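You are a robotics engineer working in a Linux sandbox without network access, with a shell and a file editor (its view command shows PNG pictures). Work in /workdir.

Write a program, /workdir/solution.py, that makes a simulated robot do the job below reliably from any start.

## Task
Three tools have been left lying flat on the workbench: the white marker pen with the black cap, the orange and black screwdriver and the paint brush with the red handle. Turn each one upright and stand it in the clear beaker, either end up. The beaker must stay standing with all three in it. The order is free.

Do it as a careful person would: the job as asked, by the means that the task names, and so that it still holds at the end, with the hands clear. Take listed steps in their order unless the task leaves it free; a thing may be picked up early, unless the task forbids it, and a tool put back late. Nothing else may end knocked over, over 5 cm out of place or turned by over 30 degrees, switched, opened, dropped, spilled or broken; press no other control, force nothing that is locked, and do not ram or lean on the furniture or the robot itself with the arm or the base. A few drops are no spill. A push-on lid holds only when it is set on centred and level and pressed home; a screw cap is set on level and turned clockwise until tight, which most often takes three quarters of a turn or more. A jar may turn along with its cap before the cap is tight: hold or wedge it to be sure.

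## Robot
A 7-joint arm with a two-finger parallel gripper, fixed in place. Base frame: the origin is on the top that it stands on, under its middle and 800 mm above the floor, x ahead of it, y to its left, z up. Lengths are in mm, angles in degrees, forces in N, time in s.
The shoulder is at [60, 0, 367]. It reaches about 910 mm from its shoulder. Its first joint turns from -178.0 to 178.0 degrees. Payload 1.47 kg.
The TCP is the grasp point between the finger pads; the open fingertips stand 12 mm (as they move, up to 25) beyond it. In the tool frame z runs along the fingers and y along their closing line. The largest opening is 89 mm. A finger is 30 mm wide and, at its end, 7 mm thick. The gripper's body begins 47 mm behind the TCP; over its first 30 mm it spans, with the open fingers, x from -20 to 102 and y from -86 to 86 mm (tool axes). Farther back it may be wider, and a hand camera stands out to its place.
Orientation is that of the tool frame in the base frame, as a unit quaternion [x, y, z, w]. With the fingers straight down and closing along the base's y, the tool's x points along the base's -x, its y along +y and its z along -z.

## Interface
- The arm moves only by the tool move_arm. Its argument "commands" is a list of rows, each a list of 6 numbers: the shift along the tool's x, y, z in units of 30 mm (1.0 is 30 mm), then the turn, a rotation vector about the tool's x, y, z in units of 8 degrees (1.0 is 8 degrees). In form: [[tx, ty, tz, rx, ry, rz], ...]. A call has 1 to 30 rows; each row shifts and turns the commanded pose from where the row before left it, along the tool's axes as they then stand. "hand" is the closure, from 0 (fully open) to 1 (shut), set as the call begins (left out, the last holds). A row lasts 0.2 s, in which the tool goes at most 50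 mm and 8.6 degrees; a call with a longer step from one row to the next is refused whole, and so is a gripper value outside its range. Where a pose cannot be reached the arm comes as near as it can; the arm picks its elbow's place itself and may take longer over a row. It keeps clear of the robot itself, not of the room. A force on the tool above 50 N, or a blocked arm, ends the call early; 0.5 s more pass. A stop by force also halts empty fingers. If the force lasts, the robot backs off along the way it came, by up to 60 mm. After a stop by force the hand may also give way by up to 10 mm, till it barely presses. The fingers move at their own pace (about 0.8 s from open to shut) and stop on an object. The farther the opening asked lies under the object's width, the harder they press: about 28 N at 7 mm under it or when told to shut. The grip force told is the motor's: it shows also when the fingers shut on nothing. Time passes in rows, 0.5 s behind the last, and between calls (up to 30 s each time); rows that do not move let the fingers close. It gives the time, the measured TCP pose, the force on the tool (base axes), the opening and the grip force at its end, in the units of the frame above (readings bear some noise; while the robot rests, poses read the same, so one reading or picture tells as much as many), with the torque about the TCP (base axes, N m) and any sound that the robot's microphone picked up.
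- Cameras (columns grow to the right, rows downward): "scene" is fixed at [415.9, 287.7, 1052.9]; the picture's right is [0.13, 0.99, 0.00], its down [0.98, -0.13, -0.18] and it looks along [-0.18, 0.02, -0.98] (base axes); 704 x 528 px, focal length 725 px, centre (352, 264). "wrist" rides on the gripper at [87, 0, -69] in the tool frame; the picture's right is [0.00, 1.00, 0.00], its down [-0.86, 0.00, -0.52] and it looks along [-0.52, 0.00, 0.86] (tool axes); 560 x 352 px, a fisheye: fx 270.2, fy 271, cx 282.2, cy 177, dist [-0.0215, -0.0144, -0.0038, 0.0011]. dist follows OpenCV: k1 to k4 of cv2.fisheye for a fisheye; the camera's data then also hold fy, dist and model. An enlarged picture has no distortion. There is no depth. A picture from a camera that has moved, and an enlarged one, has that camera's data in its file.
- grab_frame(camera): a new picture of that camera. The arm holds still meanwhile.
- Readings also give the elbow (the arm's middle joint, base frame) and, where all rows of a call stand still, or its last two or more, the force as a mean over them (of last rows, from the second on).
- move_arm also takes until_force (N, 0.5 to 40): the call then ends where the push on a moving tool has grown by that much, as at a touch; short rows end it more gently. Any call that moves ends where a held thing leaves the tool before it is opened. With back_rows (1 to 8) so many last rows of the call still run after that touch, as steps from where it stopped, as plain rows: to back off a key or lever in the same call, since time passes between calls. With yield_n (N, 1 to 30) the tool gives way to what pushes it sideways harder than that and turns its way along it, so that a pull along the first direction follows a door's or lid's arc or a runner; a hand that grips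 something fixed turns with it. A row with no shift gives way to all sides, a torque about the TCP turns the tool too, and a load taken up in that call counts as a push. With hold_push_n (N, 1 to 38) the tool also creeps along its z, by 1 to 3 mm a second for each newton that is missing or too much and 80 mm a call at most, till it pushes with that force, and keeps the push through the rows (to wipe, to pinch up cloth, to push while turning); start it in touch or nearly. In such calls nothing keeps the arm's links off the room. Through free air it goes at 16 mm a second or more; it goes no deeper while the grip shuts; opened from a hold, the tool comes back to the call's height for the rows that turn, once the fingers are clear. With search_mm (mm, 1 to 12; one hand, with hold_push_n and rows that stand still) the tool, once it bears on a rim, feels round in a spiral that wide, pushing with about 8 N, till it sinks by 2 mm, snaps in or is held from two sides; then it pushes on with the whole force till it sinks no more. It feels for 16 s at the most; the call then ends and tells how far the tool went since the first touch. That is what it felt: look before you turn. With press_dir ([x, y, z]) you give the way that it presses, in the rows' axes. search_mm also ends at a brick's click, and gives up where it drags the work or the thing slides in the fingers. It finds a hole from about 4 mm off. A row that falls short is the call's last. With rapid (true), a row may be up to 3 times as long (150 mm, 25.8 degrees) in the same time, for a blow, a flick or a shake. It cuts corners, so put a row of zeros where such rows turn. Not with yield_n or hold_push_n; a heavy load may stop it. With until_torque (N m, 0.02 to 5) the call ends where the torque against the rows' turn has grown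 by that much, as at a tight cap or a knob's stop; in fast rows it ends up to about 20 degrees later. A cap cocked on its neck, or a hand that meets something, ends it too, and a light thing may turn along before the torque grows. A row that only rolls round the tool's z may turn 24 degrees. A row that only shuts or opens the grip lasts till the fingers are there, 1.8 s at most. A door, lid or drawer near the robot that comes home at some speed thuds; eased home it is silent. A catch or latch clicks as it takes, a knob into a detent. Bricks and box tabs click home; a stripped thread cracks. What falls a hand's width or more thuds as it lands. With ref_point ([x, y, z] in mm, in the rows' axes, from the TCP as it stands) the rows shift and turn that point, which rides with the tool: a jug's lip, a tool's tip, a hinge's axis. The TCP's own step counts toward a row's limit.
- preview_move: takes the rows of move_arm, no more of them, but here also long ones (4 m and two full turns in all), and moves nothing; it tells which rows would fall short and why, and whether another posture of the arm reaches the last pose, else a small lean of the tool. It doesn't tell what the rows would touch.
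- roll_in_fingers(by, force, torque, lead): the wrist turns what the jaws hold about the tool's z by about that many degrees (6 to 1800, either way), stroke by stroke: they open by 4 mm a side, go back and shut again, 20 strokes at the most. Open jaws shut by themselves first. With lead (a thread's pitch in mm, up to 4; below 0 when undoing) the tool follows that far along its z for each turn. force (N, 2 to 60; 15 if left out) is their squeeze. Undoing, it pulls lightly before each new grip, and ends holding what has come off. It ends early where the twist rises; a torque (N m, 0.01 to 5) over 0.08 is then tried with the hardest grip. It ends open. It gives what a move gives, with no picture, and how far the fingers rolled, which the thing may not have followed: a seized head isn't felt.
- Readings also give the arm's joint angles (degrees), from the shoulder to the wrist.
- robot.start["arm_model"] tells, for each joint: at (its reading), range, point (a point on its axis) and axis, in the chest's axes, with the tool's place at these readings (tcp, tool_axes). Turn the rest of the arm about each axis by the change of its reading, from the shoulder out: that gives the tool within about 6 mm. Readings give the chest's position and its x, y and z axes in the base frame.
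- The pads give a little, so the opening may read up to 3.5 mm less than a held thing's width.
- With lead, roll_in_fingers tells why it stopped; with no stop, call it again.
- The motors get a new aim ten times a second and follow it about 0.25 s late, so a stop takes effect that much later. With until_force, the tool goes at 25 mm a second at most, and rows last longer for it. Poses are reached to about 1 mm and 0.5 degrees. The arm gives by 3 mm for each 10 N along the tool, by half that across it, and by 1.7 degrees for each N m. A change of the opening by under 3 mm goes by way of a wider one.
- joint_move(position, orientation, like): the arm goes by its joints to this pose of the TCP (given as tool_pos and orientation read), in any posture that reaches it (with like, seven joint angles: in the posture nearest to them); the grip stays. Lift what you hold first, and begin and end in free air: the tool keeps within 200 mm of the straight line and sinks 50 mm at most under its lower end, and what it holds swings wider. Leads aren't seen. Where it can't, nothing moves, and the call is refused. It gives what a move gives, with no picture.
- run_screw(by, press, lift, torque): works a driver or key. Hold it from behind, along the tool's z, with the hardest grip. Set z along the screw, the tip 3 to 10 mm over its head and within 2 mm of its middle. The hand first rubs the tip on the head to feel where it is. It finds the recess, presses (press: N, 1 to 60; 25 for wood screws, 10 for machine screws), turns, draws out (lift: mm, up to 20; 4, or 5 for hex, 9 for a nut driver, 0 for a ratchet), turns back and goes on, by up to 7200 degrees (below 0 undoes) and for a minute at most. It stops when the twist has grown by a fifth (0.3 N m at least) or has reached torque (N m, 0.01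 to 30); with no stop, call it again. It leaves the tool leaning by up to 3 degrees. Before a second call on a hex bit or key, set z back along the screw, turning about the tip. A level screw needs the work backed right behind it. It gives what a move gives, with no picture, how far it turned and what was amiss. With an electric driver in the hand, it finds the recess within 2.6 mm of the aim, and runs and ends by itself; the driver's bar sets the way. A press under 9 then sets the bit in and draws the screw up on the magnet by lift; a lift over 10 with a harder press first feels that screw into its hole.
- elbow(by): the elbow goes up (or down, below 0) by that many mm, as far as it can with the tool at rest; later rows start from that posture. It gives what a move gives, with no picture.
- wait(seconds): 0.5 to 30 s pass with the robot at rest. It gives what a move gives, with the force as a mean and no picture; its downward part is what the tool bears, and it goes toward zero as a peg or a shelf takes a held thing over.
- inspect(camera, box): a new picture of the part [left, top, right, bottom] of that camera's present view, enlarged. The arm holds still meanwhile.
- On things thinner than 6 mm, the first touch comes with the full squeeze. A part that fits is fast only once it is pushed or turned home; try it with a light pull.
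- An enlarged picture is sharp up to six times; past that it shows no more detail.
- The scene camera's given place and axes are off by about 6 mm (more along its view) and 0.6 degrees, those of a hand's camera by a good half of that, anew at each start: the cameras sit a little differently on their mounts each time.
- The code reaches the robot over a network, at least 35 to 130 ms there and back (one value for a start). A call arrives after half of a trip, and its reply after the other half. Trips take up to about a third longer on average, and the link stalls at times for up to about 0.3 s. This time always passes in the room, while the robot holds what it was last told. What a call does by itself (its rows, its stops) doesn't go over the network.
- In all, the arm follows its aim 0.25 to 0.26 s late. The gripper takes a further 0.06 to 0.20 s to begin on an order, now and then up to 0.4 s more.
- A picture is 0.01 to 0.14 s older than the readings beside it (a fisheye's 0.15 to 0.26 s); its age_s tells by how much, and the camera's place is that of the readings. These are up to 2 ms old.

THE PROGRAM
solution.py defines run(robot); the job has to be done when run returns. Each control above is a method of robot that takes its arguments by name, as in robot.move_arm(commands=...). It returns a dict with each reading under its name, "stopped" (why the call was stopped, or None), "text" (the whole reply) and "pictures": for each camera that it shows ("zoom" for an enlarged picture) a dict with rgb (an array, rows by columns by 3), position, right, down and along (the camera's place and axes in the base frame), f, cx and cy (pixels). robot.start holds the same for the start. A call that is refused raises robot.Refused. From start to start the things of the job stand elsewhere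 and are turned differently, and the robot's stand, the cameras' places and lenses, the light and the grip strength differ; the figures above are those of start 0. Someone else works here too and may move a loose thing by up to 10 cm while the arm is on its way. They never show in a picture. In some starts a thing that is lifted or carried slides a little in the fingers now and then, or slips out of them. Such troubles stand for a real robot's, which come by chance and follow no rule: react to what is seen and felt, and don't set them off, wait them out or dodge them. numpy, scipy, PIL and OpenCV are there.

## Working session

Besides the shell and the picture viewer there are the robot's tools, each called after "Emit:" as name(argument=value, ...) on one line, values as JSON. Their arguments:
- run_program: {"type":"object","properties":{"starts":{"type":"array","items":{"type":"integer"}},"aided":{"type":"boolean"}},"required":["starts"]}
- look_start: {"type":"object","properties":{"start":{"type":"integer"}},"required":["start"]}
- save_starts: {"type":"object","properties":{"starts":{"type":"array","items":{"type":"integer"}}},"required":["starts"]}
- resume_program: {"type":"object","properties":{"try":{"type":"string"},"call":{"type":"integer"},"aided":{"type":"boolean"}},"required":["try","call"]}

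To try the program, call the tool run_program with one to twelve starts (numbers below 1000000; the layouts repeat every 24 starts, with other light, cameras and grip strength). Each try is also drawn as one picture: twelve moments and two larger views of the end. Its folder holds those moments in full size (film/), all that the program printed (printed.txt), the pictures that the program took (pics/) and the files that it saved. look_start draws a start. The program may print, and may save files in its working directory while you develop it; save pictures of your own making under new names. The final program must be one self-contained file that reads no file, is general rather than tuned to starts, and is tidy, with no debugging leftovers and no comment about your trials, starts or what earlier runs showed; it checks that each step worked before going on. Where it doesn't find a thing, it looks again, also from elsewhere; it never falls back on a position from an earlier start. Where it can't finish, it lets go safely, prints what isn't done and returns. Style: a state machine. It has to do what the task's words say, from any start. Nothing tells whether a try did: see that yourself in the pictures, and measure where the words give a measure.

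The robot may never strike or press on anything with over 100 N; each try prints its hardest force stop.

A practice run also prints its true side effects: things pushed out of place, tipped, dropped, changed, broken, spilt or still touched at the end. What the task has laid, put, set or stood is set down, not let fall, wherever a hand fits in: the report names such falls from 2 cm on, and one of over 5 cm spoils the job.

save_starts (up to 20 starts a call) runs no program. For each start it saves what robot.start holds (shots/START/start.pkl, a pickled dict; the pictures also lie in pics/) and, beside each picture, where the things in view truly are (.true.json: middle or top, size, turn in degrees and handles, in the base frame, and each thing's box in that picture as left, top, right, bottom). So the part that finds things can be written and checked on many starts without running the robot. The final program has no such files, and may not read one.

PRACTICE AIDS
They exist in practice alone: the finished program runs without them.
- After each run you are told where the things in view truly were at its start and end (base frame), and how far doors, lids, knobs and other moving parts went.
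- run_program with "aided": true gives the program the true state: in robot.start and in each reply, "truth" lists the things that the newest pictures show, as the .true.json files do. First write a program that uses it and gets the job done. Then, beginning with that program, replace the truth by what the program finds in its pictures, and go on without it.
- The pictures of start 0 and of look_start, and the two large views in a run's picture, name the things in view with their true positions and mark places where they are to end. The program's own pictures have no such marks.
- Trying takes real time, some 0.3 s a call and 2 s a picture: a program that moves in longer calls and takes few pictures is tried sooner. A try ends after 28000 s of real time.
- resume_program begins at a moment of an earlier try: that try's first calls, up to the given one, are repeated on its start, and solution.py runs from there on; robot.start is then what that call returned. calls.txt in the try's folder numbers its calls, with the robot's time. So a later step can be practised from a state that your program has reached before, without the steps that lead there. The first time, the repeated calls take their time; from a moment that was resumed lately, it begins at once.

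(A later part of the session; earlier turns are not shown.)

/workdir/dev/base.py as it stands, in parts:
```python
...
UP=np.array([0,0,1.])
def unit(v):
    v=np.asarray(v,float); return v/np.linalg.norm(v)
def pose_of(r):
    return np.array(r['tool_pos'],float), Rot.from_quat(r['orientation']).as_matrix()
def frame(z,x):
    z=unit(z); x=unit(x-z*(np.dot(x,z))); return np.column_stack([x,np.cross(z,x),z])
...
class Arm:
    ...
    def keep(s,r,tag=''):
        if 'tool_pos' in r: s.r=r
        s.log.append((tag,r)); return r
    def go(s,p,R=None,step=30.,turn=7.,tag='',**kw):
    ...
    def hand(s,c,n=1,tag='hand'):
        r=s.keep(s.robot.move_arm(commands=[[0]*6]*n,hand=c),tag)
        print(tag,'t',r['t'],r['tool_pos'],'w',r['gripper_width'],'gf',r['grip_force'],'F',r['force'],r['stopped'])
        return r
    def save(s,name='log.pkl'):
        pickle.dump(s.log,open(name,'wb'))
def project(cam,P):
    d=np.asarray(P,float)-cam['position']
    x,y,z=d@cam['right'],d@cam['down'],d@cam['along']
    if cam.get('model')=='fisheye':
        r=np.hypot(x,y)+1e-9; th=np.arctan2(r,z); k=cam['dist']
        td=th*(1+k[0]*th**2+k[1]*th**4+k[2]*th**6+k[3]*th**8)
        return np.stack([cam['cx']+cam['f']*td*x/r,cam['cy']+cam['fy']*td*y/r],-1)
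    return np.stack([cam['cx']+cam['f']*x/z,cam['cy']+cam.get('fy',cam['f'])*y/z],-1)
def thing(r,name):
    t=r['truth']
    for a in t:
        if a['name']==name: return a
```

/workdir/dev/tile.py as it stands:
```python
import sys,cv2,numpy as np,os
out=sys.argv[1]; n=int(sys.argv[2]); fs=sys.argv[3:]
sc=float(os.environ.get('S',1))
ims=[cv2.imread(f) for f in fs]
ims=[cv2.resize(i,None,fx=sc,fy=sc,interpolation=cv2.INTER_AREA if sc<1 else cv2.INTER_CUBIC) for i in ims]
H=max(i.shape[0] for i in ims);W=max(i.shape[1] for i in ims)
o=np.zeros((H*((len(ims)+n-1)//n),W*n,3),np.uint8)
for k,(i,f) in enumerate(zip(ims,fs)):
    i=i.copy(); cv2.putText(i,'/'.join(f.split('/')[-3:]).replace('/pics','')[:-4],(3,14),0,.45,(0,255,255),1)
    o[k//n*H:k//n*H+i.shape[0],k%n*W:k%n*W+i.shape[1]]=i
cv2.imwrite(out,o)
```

View /workdir/dev/t.png

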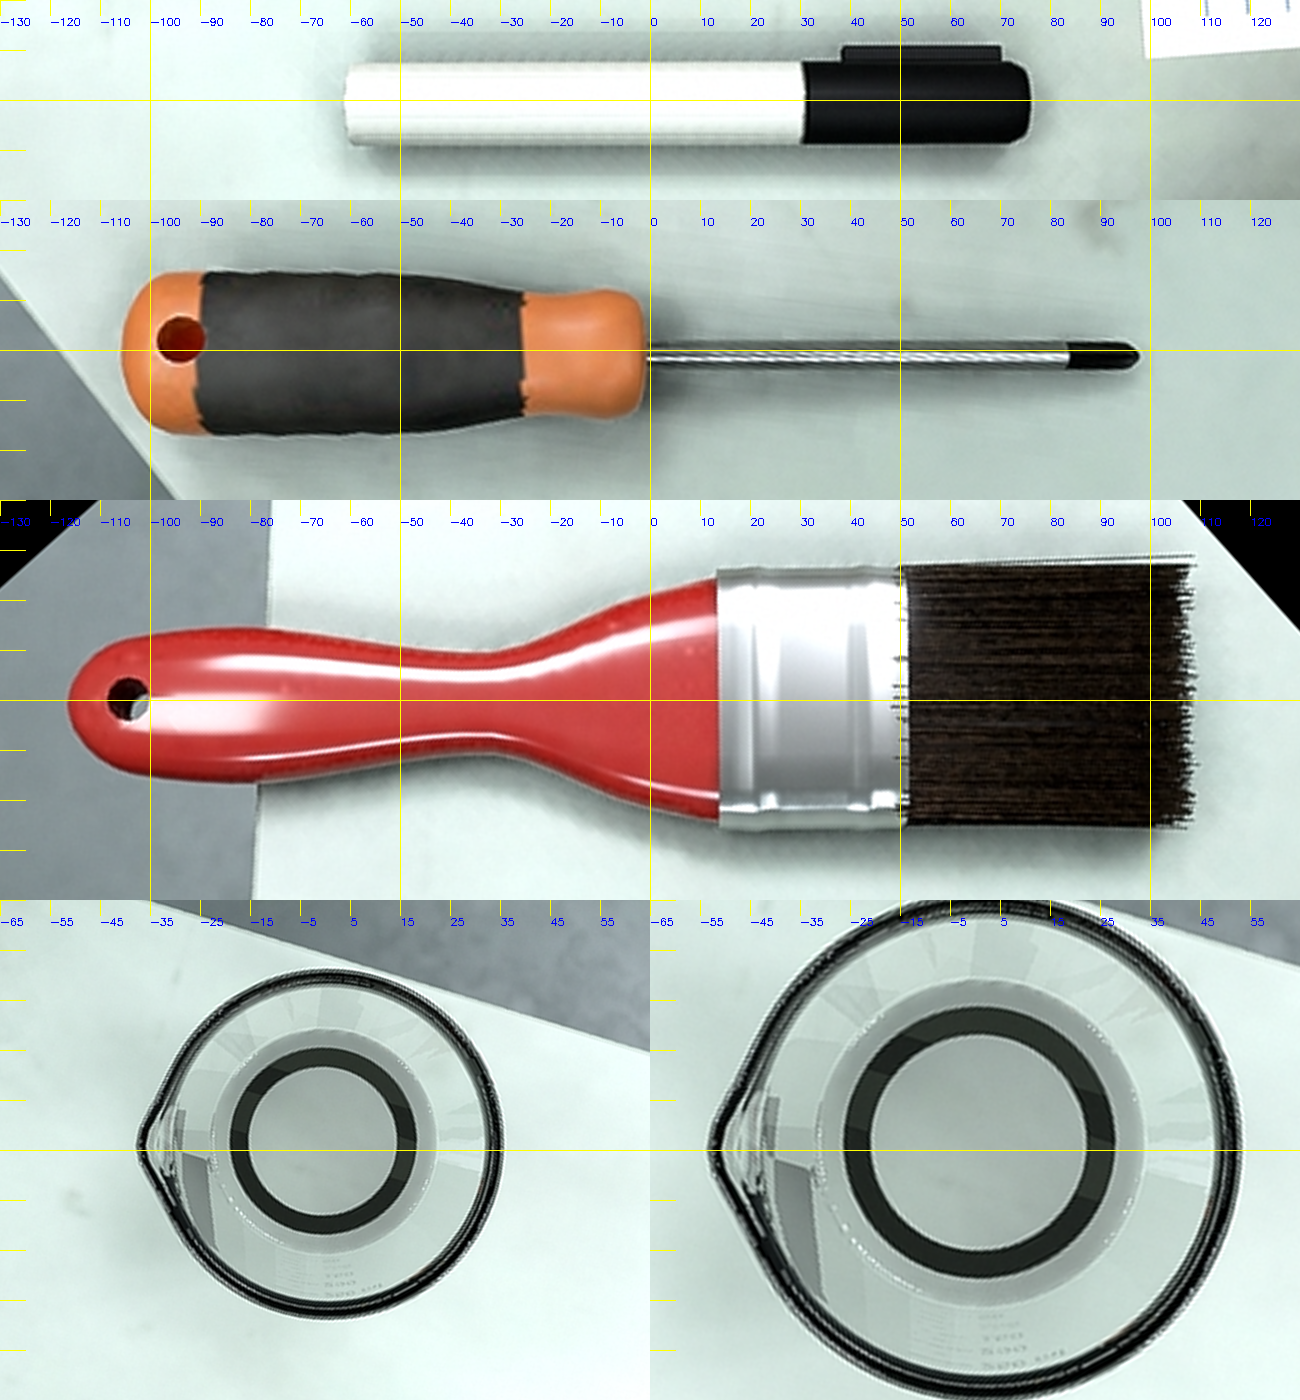

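```bash
cd /workdir; cat > dev/e2.py <<'E'
def run(robot):
    A=Arm(robot); s=robot.start
    T={n:thing(s,n) for n in ('marker pen','lab beaker','cross screwdriver','grease brush')}
    def weigh(n=60):
        F=np.array(robot.wait(seconds=20)['mean force'])
        M=np.mean([robot.wait(seconds=0.5)['torque'] for _ in range(n)],0)
        return F,M
    for n,off,z,op in (('cross screwdriver',-30,27,.4),('grease brush',30,24,.2),('marker pen',0,27,.6),('lab beaker',0,85,0)):
        t=T[n]; yaw=np.radians(t['yaw']+(90 if n=='marker pen' else 0)); u=np.array([np.cos(yaw),np.sin(yaw),0])
        c=np.array(t['centre'],float)+off*u; c[2]=z
        x=u if (u[1]<0) else -u
        if n=='lab beaker': x=np.array([0,-1.,0])
        R=frame(-UP,x)
        A.go(c*[1,1,0]+[0,0,200],R,hand=op,tag=n)
        A.keep(robot.inspect(camera='wrist',box=[110,10,450,350]))
        A.go(c+[0,0,15],R,tag=n)
        k=0 if n in('marker pen',) else 60
        F0,M0=weigh(k or 1)
        A.go(c,R,step=10,tag=n,until_force=5)
        A.hand(1); A.keep(robot.inspect(camera='wrist',box=[110,10,450,350]))
        A.go(c+[0,0,15],R,step=10,tag=n)
        F1,M1=weigh(k or 1)
        print(n,'dF',F1-F0,'dM',M1-M0,'com along u',off+1000*np.dot(np.cross(u,UP),M1-M0)/(F1-F0)[2], thing(robot.grab_frame(camera='wrist'),n))
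        A.go(c,R,step=10,tag=n,until_force=5)
        A.hand(op)
        A.go(c*[1,1,0]+[0,0,200],R,tag=n)
    for c in np.arange(0,1.01,.1):
        A.hand(float(c))
    # finger tip height: touch the bench with shut fingers
    A.go([330,200,200],R); A.go([330,200,40],R); r=A.go([330,200,10],R,step=2,until_force=2,tag='touch'); print(r['text'])
    A.go([330,200,40],R); A.hand(.5); r=A.go([330,200,5],R,step=2,until_force=2,tag='touch'); print(r['text'])
    A.go([330,200,40],R); A.hand(.75); r=A.go([330,200,5],R,step=2,until_force=2,tag='touch'); print(r['text'])
    A.go([330,200,40],R); A.hand(.25); r=A.go([330,200,5],R,step=2,until_force=2,tag='touch'); print(r['text'])
    A.go([330,200,140],R)
    A.save()
E
cat dev/base.py dev/e2.py > solution.py
```

```text
(no output)
```

Emit:
run_program(starts=[0], aided=true)

```text
start 0: the program ran to its end; ended at 668 s after 444 calls; force stops 0; side effects: none; picture: runs/004_start0/film.png
truly, at the start (base frame, mm): marker pen middle [459.0, 376.0, 8.0], turned -135.0 degrees; lab beaker middle [295.0, 404.0, 48.0], turned 62.0 degrees; cross screwdriver middle [187.0, 233.0, 15.0], turned -83.0 degrees; grease brush middle [459.0, 531.0, 8.0], turned -42.0 degrees
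truly, at the end (base frame, mm): marker pen middle [459.0, 376.0, 8.0], turned -135.0 degrees; lab beaker middle [294.0, 404.0, 48.0], turned 63.0 degrees; cross screwdriver middle [192.0, 234.0, 15.0], turned -74.0 degrees; grease brush middle [459.0, 531.0, 8.0], turned -42.0 degrees; mounting clip middle [361.0, 99.0, 10.0], turned -115.0 degrees; clip jaw middle [355.0, 87.0, 13.0], turned to -0.0 degrees (shut 0.0, open 20.0); clip jaw middle [432.0, 93.0, 13.0], turned to -0.0 degrees (shut 0.0, open 20.0); mounting clip middle [445.0, 92.0, 10.0], turned 175.0 degrees; housing lid middle [495.0, 212.0, 56.0], turned -132.0 degrees; module housing middle [498.0, 216.0, 26.0], turned -132.0 degrees; spacer middle [343.0, 11.0, 8.0], turned -95.0 degrees; marker cap middle [497.0, 339.0, 8.0], turned -135.0 degrees; spacer middle [258.0, -25.0, 8.0], turned -135.0 degrees; housing lid middle [576.0, 138.0, 56.0], turned -140.0 degrees; module housing middle [580.0, 142.0, 26.0], turned -140.0 degrees; test card middle [608.0, 332.0, 0.0], turned -131.0 degrees
truly, parts that move: clip jaw turns from 0 (shut) to 20 (open) degrees: -0 at the start, -0 to -0 on the way, -0 at the end; clip jaw turns from 0 (shut) to 20 (open) degrees: -0 at the start, -0 to -0 on the way, -0 at the end; clip jaw turns from 0 (shut) to 20 (open) degrees: -0 at the start, -0 to -0 on the way, -0 at the end; parts scale tare button slides from 0 (shut) to 2 (open) mm: -0 at the start, -0 to -0 on the way, -0 at the end
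7, 431.3]
joints allow a turn about the tool's z of: [360.0, 0.0]
chest position: [-0.1, -0.1, 367.0]
chest axes: [[1.0, 0.0, 0.0], [0.0, 1.0, 0.0], [0.0, 0.0, 1.0]]
stopped in row 30: the force on the tool changed by as much as was asked; the commanded pose now lies on the row's line, as far along as the tool got
 t 657.7 err [0.7 0.3 0. ] 0.3 F [0.1, 0.0, 0.6] w 44.5 [135.2, -59.9, -113.5, 145.9, -90.6, 52.6, -175.2] []
hand t 658.9 [331.4, 199.9, 39.8] w 22.4 gf 0.1 F [-0.7, -0.5, -0.9] None
stopped stopped in row 9: the force on the tool changed by as much as was asked; the commanded pose now lies on the row's line, as far along as the tool got
touch t 661.4 err [-0.8 -1.2 20.3] 0.23 F [0.3, -0.5, 1.1] w 22.4 [136.7, -61.4, -116.4, 145.0, -93.5, 52.0, -174.0] []
t: 661.4
tool_pos: [329.2, 198.8, 25.3]
orientation: [0.708, -0.706, 0.001, -0.001]
force: [0.3, -0.5, 1.1]
torque: [-0.04, 0.0, -0.02]
gripper_width: 22.4
grip_force: 0.1
joint angles: [136.7, -61.4, -116.4, 145.0, -93.5, 52.0, -174.0]
elbow: [287.2, -151.3, 490.0]
joints allow a turn about the tool's z of: [350.0, 0.0]
chest position: [-0.1, -0.1, 367.0]
chest axes: [[1.0, 0.0, 0.0], [0.0, 1.0, 0.0], [0.0, 0.0, 1.0]]
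stopped in row 9: the force on the tool changed by as much as was asked; the commanded pose now lies on the row's line, as far along as the tool got
 t 662.2 err [-0.9 -0.1 -0.2] 0.46 F [0.7, 0.0, -0.5] w 22.4 [135.0, -60.0, -113.5, 145.9, -90.1, 52.5, -175.2] []
hand t 663.7 [329.4, 200.0, 39.8] w 66.7 gf 0.1 F [-0.1, 0.0, 0.7] None
stopped stopped in row 13: the force on the tool changed by as much as was asked; the commanded pose now lies on the row's line, as far along as the tool got
touch t 667.0 err [ 0.4  1.  14.4] 0.16 F [0.4, -0.1, 0.8] w 66.7 [137.7, -62.2, -117.5, 144.1, -94.2, 51.9, -173.6] []
t: 667.0
tool_pos: [330.4, 201.0, 19.4]
orientation: [-0.706, 0.708, 0.0, 0.0]
force: [0.4, -0.1, 0.8]
torque: [0.02, 0.01, 0.0]
gripper_width: 66.7
grip_force: 0.5
joint angles: [137.7, -62.2, -117.5, 144.1, -94.2, 51.9, -173.6]
elbow: [290.1, -148.6, 481.1]
joints allow a turn about the tool's z of: [350.0, 0.0]
chest position: [-0.1, -0.1, 367.0]
chest axes: [[1.0, 0.0, 0.0], [0.0, 1.0, 0.0], [0.0, 0.0, 1.0]]
stopped in row 13: the force on the tool changed by as much as was asked; the commanded pose now lies on the row's line, as far along as the tool got
 t 668.0 err [ -0.4   1.8 -94.5] 0.23 F [-0.3, -0.4, -0.3] w 66.7 [134.3, -60.2, -112.0, 146.2, -89.7, 53.5, -175.5] []
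```

```bash
cd /workdir; grep -vE '^(t:|tool_pos|orient|force|torque|grip|joint|elbow|chest|stopped in)' runs/004_start0/printed.txt | cut -c1-330; python3 dev/tile.py dev/t2.png 4 runs/004_start0/pics/*zoom.png
```

```text
cross screwdriver t 4.2 err [ 0.5  0.8 -1.4] 0.25 F [-0.2, -0.1, -0.7] w 52.7 [124.0, -44.7, -63.4, 159.1, -48.8, 56.2, -175.4] []
cross screwdriver t 6.2 err [3.5 1.7 4.3] 0.85 F [4.1, 0.1, 8.8] w 53.8 [163.7, -43.7, -117.7, 154.1, -88.7, 38.1, -151.3] []
stopped stopped in row 1: the force on the tool changed by as much as was asked; the commanded pose now lies on the row's line, as far along as the tool got
cross screwdriver t 95.5 err [ 1.2  0.5 17.1] 0.56 F [0.2, 0.9, 1.8] w 53.2 [164.2, -44.2, -118.1, 154.0, -88.6, 38.4, -151.7] []
hand t 96.7 [186.1, 264.1, 47.0] w 28.3 gf 27.6 F [3.5, -1.2, 13.2] None
cross screwdriver t 97.8 err [2.6 1.2 4.8] 0.84 F [6.9, -3.7, 27.7] w 28.3 [162.1, -45.2, -116.5, 154.4, -89.7, 39.5, -151.1] []
cross screwdriver dF [ 2.3  -2.73 18.99] dM [ 0.26883333 -0.1535     -0.03283333] com along u -43.065958200116825 {'name': 'cross screwdriver', 'centre': [198.0, 236.0, 16.0], 'size': [204.0, 34.0, 31.0], 'yaw': -67.0, 'tilt': 3, 'foot_top_z': [0.0, 32.0], 'handles': [[177.0, 288.0, 15.0]]}
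stopped stopped in row 2: the force on the tool changed by as much as was asked; the commanded pose now lies on the row's line, as far along as the tool got
cross screwdriver t 187.2 err [-1.6  2.2 23.8] 0.56 F [0.2, -1.3, 10.4] w 21.5 [161.3, -45.3, -115.3, 154.7, -87.6, 39.5, -152.9] []
hand t 190.2 [181.5, 264.0, 50.5] w 53.7 gf 0.1 F [0.4, 0.8, 0.1] None
cross screwdriver t 191.8 err [ 0.2 -3.4 -4.1] 0.51 F [0.3, -0.6, 0.2] w 53.7 [126.8, -50.7, -66.4, 159.5, -54.7, 60.8, -171.7] []
grease brush t 193.6 err [-216.9 -180.7   -3.5] 29.61 F [0.4, -0.4, 0.1] w 71.5 [162.4, -115.2, -67.7, 136.4, -93.0, 123.0, -175.5] []
grease brush t 194.6 err [-215.7 -179.8  158. ] 29.7 F [-0.5, 0.1, -0.1] w 71.5 [160.5, -109.9, -70.0, 136.1, -90.4, 118.1, -175.4] []
grease brush t 284.5 err [-214.6 -180.1  170.9] 30.02 F [0.3, -0.2, -0.4] w 71.5 [161.2, -111.9, -69.4, 135.9, -91.5, 120.0, -175.3] []
hand t 286.1 [266.8, 330.8, 194.8] w 0.0 gf 22.4 F [-0.1, -0.3, -0.5] None
grease brush t 288.0 err [-214.1 -180.1  154.3] 30.02 F [-0.9, 0.1, 0.5] w 0.0 [161.1, -112.0, -69.7, 136.0, -91.7, 119.9, -175.4] []
grease brush dF [ 0.    0.05 -0.08] dM [0.00033333 0.00333333 0.00016667] com along u 63.75241192138666 {'name': 'grease brush', 'centre': [459.0, 531.0, 8.0], 'size': [220.0, 51.0, 17.0], 'yaw': -42.0, 'tilt': 0, 'foot_top_z': [0.0, 17.0], 'handles': [[411.0, 574.0, 8.0]]}
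grease brush t 378.0 err [-211.8 -181.2  165.8] 30.61 F [0.7, 0.0, 0.2] w 0.0 [160.7, -112.1, -70.2, 135.4, -91.7, 119.7, -175.4] []
hand t 379.6 [269.0, 330.2, 189.9] w 71.4 gf 0.1 F [-0.4, -0.5, 1.0] None
grease brush t 380.4 err [-211.4 -180.7  -10.2] 30.52 F [-0.6, -0.4, -0.5] w 71.4 [160.4, -111.0, -70.7, 135.2, -91.1, 118.8, -175.5] []
marker pen t 381.8 err [-189.1  -45.8  -10.2] 27.52 F [-0.1, 0.4, -0.3] w 35.6 [160.4, -111.0, -70.7, 135.2, -91.1, 118.8, -175.5] []
marker pen t 382.8 err [-189.   -45.8  147.8] 27.52 F [-1.0, 1.2, -0.2] w 35.6 [160.4, -111.0, -70.7, 135.2, -91.1, 118.8, -175.5] []
marker pen t 405.4 err [-189.   -45.8  162.8] 27.52 F [-1.0, 0.3, -0.2] w 35.6 [160.4, -111.0, -70.7, 135.2, -91.1, 118.8, -175.5] []
hand t 406.6 [269.9, 330.2, 189.8] w 0.0 gf 22.9 F [0.1, 0.4, -0.6] None
marker pen t 407.6 err [-189.1  -45.8  147.8] 27.52 F [-0.2, -0.4, -0.5] w 0.0 [160.4, -111.0, -70.7, 135.2, -91.1, 118.8, -175.5] []
marker pen dF [0.04 0.04 0.03] dM [-0.01 -0.01 -0.01] com along u 471.4045207910317 {'name': 'marker pen', 'centre': [459.0, 376.0, 8.0], 'size': [17.0, 17.0, 118.0], 'yaw': -135.0, 'tilt': 90, 'foot_top_z': [-2.0, 18.0]}
marker pen t 430.3 err [-189.1  -45.8  162.8] 27.52 F [0.1, 0.3, 0.9] w 0.0 [160.4, -111.0, -70.7, 135.2, -91.1, 118.8, -175.5] []
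hand t 431.8 [269.9, 330.2, 189.8] w 35.9 gf 0.0 F [0.7, -1.0, -0.9] None
marker pen t 432.6 err [-189.1  -45.8  -10.2] 27.52 F [-0.3, 0.0, 0.0] w 35.9 [160.4, -111.0, -70.7, 135.2, -91.1, 118.8, -175.5] []
lab beaker t 433.9 err [ 0.9  0.4 -0.5] 0.4 F [-0.9, 0.2, -0.4] w 88.8 [169.0, -92.4, -76.9, 120.1, -85.6, 102.9, -160.5] []
lab beaker t 435.4 err [-0.5 -0.3  1.1] 0.27 F [0.5, 0.0, -0.4] w 88.8 [166.4, -95.0, -90.6, 122.6, -94.8, 92.2, -161.0] []
lab beaker t 525.2 err [ 0.  -0.6 -0.9] 0.37 F [0.8, -0.2, -1.0] w 88.8 [166.1, -95.8, -92.8, 122.1, -96.2, 90.5, -161.6] []
hand t 526.9 [295.1, 403.5, 84.5] w 70.4 gf 27.5 F [0.0, -0.2, 0.7] None
lab beaker t 528.1 err [-0.1  0.2 -0.1] 0.14 F [0.7, -0.4, -1.7] w 70.4 [166.5, -94.4, -91.0, 122.4, -94.4, 91.5, -161.1] []
lab beaker dF [ 0.02 -0.07 -1.03] dM [-0.00283333 -0.00066667 -0.0015    ] com along u 2.1249551500741415 {'name': 'lab beaker', 'centre': [294.0, 404.0, 63.0], 'size': [75.0, 71.0, 95.0], 'yaw': 62.0, 'tilt': 0, 'foot_top_z': [15.0, 110.0]}
lab beaker t 617.6 err [ 0.2  0.2 -0.2] 0.42 F [-0.1, 0.3, -1.4] w 70.4 [166.5, -95.9, -92.6, 122.1, -96.5, 91.0, -161.8] []
hand t 618.9 [295.2, 404.2, 84.7] w 88.7 gf 0.0 F [-0.6, 0.3, 0.2] None
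lab beaker t 620.3 err [-0.4  1.   1.1] 0.24 F [0.2, -0.3, 0.1] w 88.7 [168.4, -88.9, -78.4, 120.3, -83.3, 99.7, -160.7] []
hand t 621.1 [295.0, 405.0, 201.1] w 88.7 gf 0.1 F [-0.1, 0.3, 0.6] None
hand t 622.2 [294.9, 405.0, 201.0] w 79.7 gf 0.1 F [-0.2, -0.1, -0.3] None
hand t 623.2 [295.0, 405.0, 200.9] w 70.7 gf 0.1 F [0.4, 1.2, -0.2] None
hand t 624.5 [294.9, 405.0, 200.9] w 63.0 gf 0.1 F [-0.1, 0.0, -0.1] None
hand t 625.5 [294.9, 405.0, 200.9] w 53.7 gf 0.0 F [0.1, -0.4, 0.6] None
hand t 626.5 [294.9, 404.9, 200.8] w 44.8 gf 0.1 F [0.5, -0.2, 0.1] None
hand t 627.6 [294.9, 404.9, 200.8] w 35.2 gf 0.1 F [-0.5, 0.6, -0.4] None
hand t 628.6 [294.9, 404.9, 200.7] w 26.9 gf 0.1 F [0.1, 0.1, 0.5] None
hand t 629.6 [294.9, 404.9, 200.7] w 17.7 gf 0.0 F [0.2, -0.8, 0.3] None
hand t 630.7 [294.9, 404.9, 200.6] w 9.7 gf 0.0 F [-0.5, -0.4, -0.5] None
hand t 631.7 [294.9, 404.9, 200.6] w 0.0 gf 22.8 F [0.3, -0.1, -0.6] None
 t 634.0 err [-1.2 -1.4 -0.8] 0.23 F [0.0, -0.6, 0.4] w 0.0 [132.1, -115.6, -68.7, 146.4, -87.7, 122.6, -175.6] []
 t 634.8 err [ -1.3  -1.3 157.9] 0.16 F [0.1, -0.6, -0.2] w 0.0 [132.1, -115.5, -68.9, 146.4, -87.8, 122.6, -175.5] []
touch t 647.8 err [-5.5  2.1 91.6] 2.77 F [1.4, -0.2, 0.2] w 0.0 [123.8, -86.4, -93.9, 148.9, -91.4, 85.9, -174.8] []
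 t 648.9 err [-2.8  0.7 40.9] 2.18 F [0.7, -0.1, -0.4] w 0.0 [126.5, -70.1, -100.9, 148.3, -88.3, 68.0, -175.3] []
hand t 650.1 [327.1, 200.8, 80.9] w 44.5 gf 0.2 F [0.2, 0.2, -0.4] None
stopped stopped in row 30: the force on the tool changed by as much as was asked; the commanded pose now lies on the row's line, as far along as the tool got
touch t 656.8 err [ 0.4  1.2 18.7] 0.36 F [-0.5, -0.1, 0.5] w 44.5 [131.4, -74.1, -111.9, 144.6, -98.5, 64.6, -174.9] []
 t 657.7 err [0.7 0.3 0. ] 0.3 F [0.1, 0.0, 0.6] w 44.5 [135.2, -59.9, -113.5, 145.9, -90.6, 52.6, -175.2] []
hand t 658.9 [331.4, 199.9, 39.8] w 22.4 gf 0.1 F [-0.7, -0.5, -0.9] None
stopped stopped in row 9: the force on the tool changed by as much as was asked; the commanded pose now lies on the row's line, as far along as the tool got
touch t 661.4 err [-0.8 -1.2 20.3] 0.23 F [0.3, -0.5, 1.1] w 22.4 [136.7, -61.4, -116.4, 145.0, -93.5, 52.0, -174.0] []
 t 662.2 err [-0.9 -0.1 -0.2] 0.46 F [0.7, 0.0, -0.5] w 22.4 [135.0, -60.0, -113.5, 145.9, -90.1, 52.5, -175.2] []
hand t 663.7 [329.4, 200.0, 39.8] w 66.7 gf 0.1 F [-0.1, 0.0, 0.7] None
stopped stopped in row 13: the force on the tool changed by as much as was asked; the commanded pose now lies on the row's line, as far along as the tool got
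touch t 667.0 err [ 0.4  1.  14.4] 0.16 F [0.4, -0.1, 0.8] w 66.7 [137.7, -62.2, -117.5, 144.1, -94.2, 51.9, -173.6] []
 t 668.0 err [ -0.4   1.8 -94.5] 0.23 F [-0.3, -0.4, -0.3] w 66.7 [134.3, -60.2, -112.0, 146.2, -89.7, 53.5, -175.5] []
```

View /workdir/dev/t2.png

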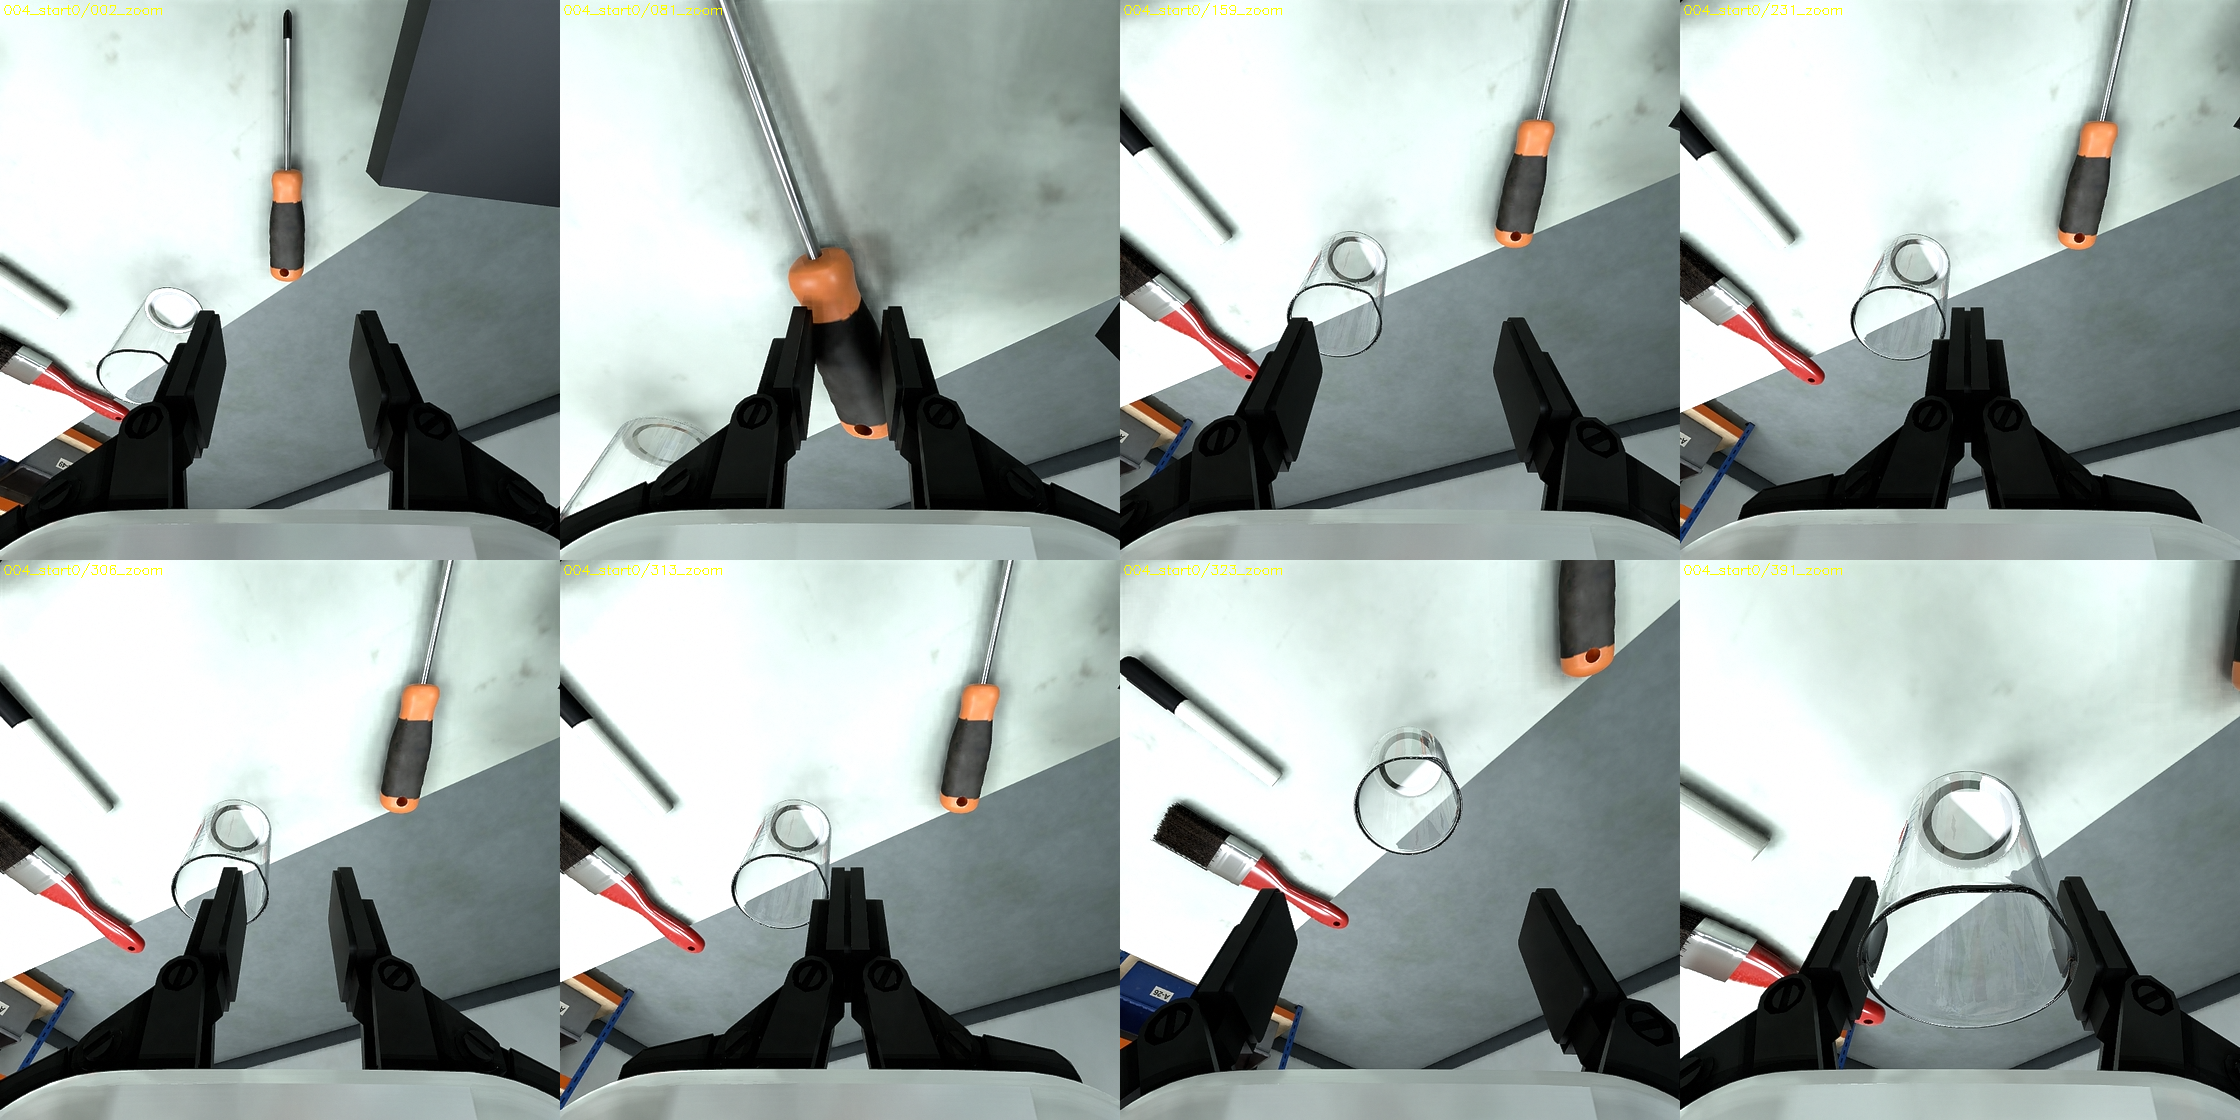

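```bash
cd /workdir; cat > dev/kin.py <<'E'
class Kinematics:
    def __init__(self, start):
        m = start['arm_model']
        chest = np.array(start['chest position'], float)
        self.at = np.radians(m['at'])
        self.range = np.array(m['range'], float)
        self.axis = np.array([unit(a) for a in m['axis']])
        self.point = np.array(m['point'], float) + chest
        self.tcp = np.array(m['tcp'], float) + chest
        self.axes = np.array(m['tool_axes'], float).T
        self.cross = np.array([np.cross(np.eye(3), a) for a in self.axis])

    def forward(self, q):
        turn = np.radians(q) - self.at
        R = np.broadcast_to(np.eye(3), (len(q), 3, 3))
        t = np.zeros((len(q), 3))
        points, axes = [], []
        for j in range(7):
            points.append(R @ self.point[j] + t)
            axes.append(R @ self.axis[j])
            K = self.cross[j]
            a = turn[:, j, None, None]
            R = R @ (np.eye(3) + np.sin(a) * K + (1 - np.cos(a)) * (K @ K))
            t = points[-1] - R @ self.point[j]
        return R @ self.tcp + t, R @ self.axes, np.stack(points, 1), np.stack(axes, 1)

    def solve(self, p, R, seed=None, rounds=25):
        if seed is None:
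            q = np.tile([0., 10, 0, 100, 0, 80, 0], (len(p), 1))
            wrist = p - 250 * R[:, :, 2] - self.point[0]
            q[:, 0] = np.degrees(np.arctan2(wrist[:, 1], wrist[:, 0]))
            here = self.forward(q)[1]
            rel = here.transpose(0, 2, 1) @ R
            q[:, 6] = np.degrees(np.arctan2(rel[:, 1, 0] - rel[:, 0, 1], rel[:, 0, 0] + rel[:, 1, 1]))
        else:
            q = np.array(seed, float)
        free = [0, 1, 3, 4, 5, 6]
        for _ in range(rounds):
            p1, R1, points, axes = self.forward(q)
            err = np.hstack([(p - p1) / 300, Rot.from_matrix(R @ R1.transpose(0, 2, 1)).as_rotvec()])
            J = np.concatenate([np.cross(axes, p1[:, None] - points) / 300, axes], 2)[:, free]
            step = np.linalg.solve(J @ J.transpose(0, 2, 1) + 1e-3 * np.eye(6), J @ err[..., None])[..., 0]
            q[:, free] += np.degrees(step / np.maximum(1, np.abs(step).max(1, keepdims=True) / 0.4))
        if seed is None:
            q = (q + 180) % 360 - 180
        return q, np.linalg.norm(err, axis=1) < 0.003
E
cat > dev/a2.py <<'E'
import sys; sys.path.insert(0,'dev')
from base import *
exec(open('dev/kin.py').read())
s=pickle.load(open('shots/0/start.pkl','rb'))
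K=Kinematics(s)
L=[r for t,r in pickle.load(open('runs/004_start0/log.pkl','rb'))+pickle.load(open('runs/003_start0/log.pkl','rb')) if 'tool_pos' in r]
q=np.array([r['joint angles'] for r in L]); p,R,P,A=K.forward(q)
pt=np.array([r['tool_pos'] for r in L]); Rt=np.array([pose_of(r)[1] for r in L])
print(np.abs(p-pt).max(0), np.degrees(Rot.from_matrix(R@Rt.transpose(0,2,1)).magnitude()).max())
print(np.abs(P[:,3]-[r['elbow'] for r in L]).max(0))
print(np.round(P[1]),q[1])
t=time.time(); q2,ok=K.solve(pt,Rt); print(time.time()-t,ok.mean()); print(np.round(q2[[0,1,8,20,-1,-2,-3]]))
print(np.round(K.forward(np.zeros((1,7)))[2]),np.round(K.forward(np.zeros((1,7)))[3],2),K.forward(np.zeros((1,7)))[:2])
for i in (4,5,11):
    s=pickle.load(open(f'shots/{i}/start.pkl','rb')); K2=Kinematics(s); print(np.round(K2.forward(np.zeros((1,7)))[0],1),np.round(K2.forward(np.zeros((1,7)))[1],2).ravel())
E
python3 dev/a2.py; S=0.7 python3 dev/tile.py dev/t.png 4 runs/004_start0/film/*.png
```

```text
[0.90352243 0.54887946 0.49249168] 0.20531925236364276
[3.95241363 3.37674046 3.67308322]
[[ 60.  -0. 367.]
 [ 60.  -0. 367.]
 [254. -57. 579.]
 [284. -17. 562.]
 [228. 202. 293.]
 [228. 202. 293.]
 [185. 264. 196.]] [ 163.7  -43.7 -117.7  154.1  -88.7   38.1 -151.3]
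0.039092302322387695 1.0
[[  65.  -23.    0.  163.    0.   40.  148.]
 [  58.   17.    0.  162.  -28.    1.  169.]
 [  58.   -3.    0.  144.    0.   39.  130.]
 [  57.   -1.    0.  143.    0.   39.  130.]
 [  42.   71.    0.   29.   21.  104. -137.]
 [  40.   -4.    0.  145.   22.   65. -154.]
 [  46.   29.    0.  101.   23.   74. -145.]]
[[[  60.   -0.  367.]
  [  60.   -0.  367.]
  [  60.   -0.  660.]
  [ 112.   -0.  660.]
  [  35.   -0. 1002.]
  [  35.   -0. 1002.]
  [ -41.   -0. 1099.]]] [[[ 0.  0.  1.]
  [-0.  1.  0.]
  [ 0. -0.  1.]
  [-0.  1. -0.]
  [-0.  0.  1.]
  [-0.  1. -0.]
  [-0.  0.  1.]]] (array([[-4.10781079e+01, -1.12142862e-03,  1.24927196e+03]]), array([[[-1.00000000e+00,  6.98337313e-05, -3.02667770e-05],
        [-6.98357250e-05, -1.00000001e+00,  6.58662865e-05],
        [-3.02721772e-05,  6.58684004e-05,  1.00000000e+00]]]))
[[-4.1300e+01 -1.0000e-01  1.2492e+03]] [-1. -0. -0.  0. -1. -0. -0. -0.  1.]
[[ -40.9    0.  1249.4]] [-1. -0. -0.  0. -1.  0. -0.  0.  1.]
[[-4.0800e+01 -1.0000e-01  1.2494e+03]] [-1. -0. -0.  0. -1.  0. -0.  0.  1.]
```

View /workdir/dev/t.png

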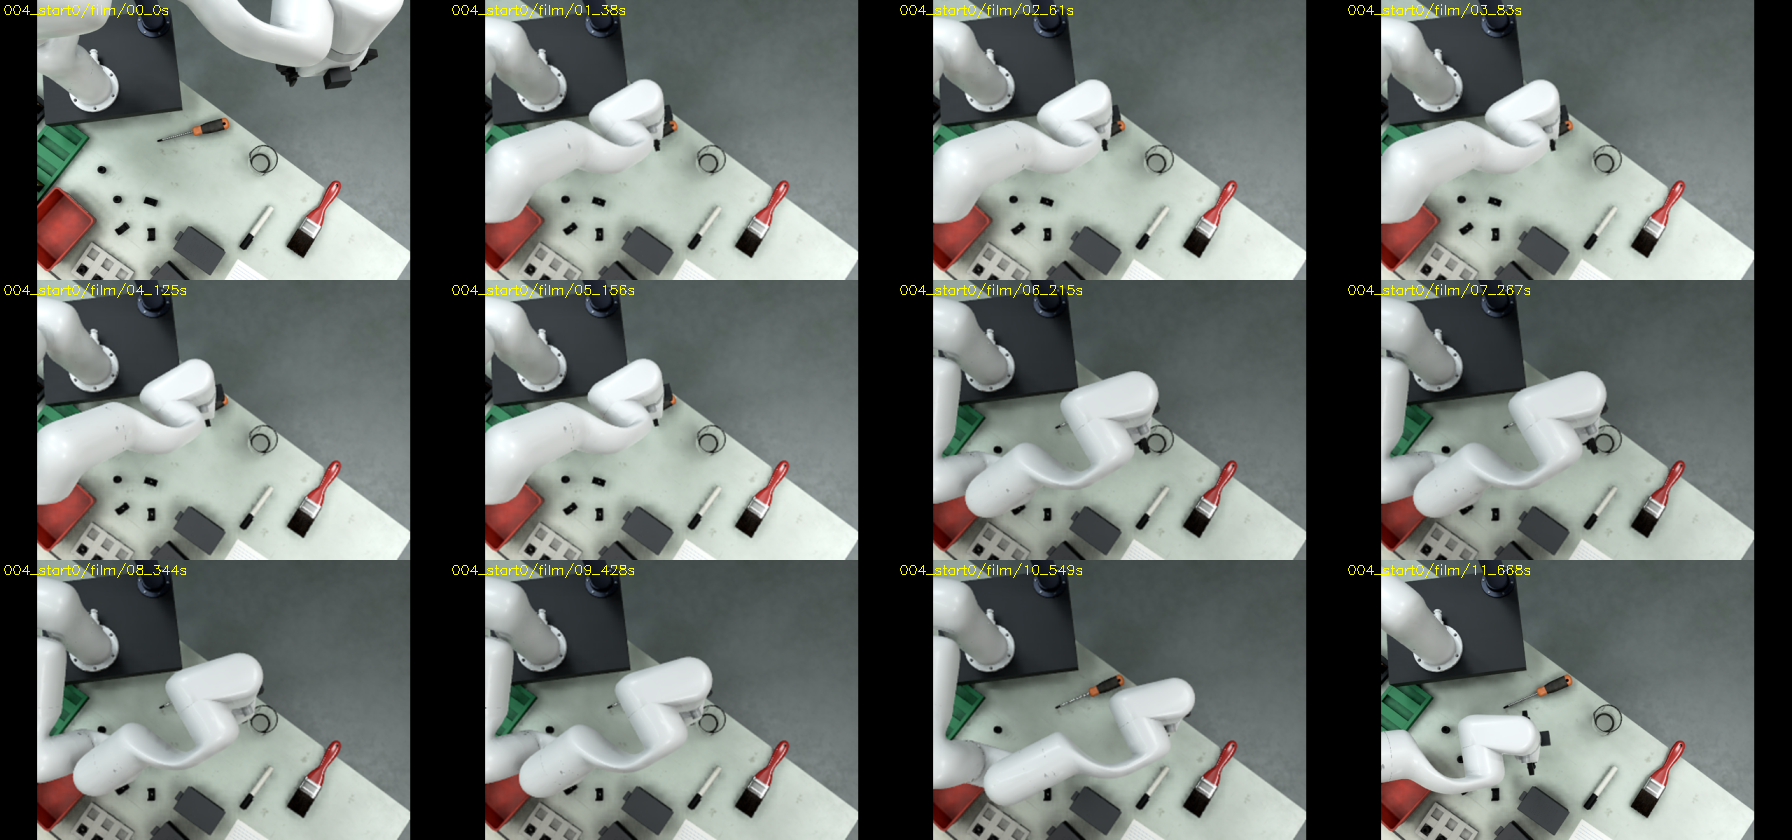

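```bash
cd /workdir; cat > dev/a3.py <<'E'
import sys; sys.path.insert(0,'dev')
from base import *
o=[]
for i in range(12):
    s=pickle.load(open(f'shots/{i}/start.pkl','rb')); c=s['pictures']['scene']
    Y,X=np.meshgrid(np.arange(-250,300,1.),np.arange(-220,300,1.))
    q=project(c,np.dstack([X,Y,X*0+100])).astype(np.float32)
    im=cv2.remap(c['rgb'],q[...,0],q[...,1],cv2.INTER_CUBIC)[:,:,::-1].copy()
    for v in range(-200,300,100):
        cv2.line(im,(v+250,0),(v+250,600),(0,255,255),1); cv2.line(im,(0,v+220),(600,v+220),(0,255,255),1)
        cv2.putText(im,f'y{v}',(v+250,12),0,.4,(0,0,255)); cv2.putText(im,f'x{v}',(0,v+220),0,.4,(0,0,255))
    o.append(im)
cv2.imwrite('dev/t.png',np.vstack([np.hstack(o[k:k+4]) for k in (0,4,8)]))
E
python3 dev/a3.py
```

```text
(no output)
```

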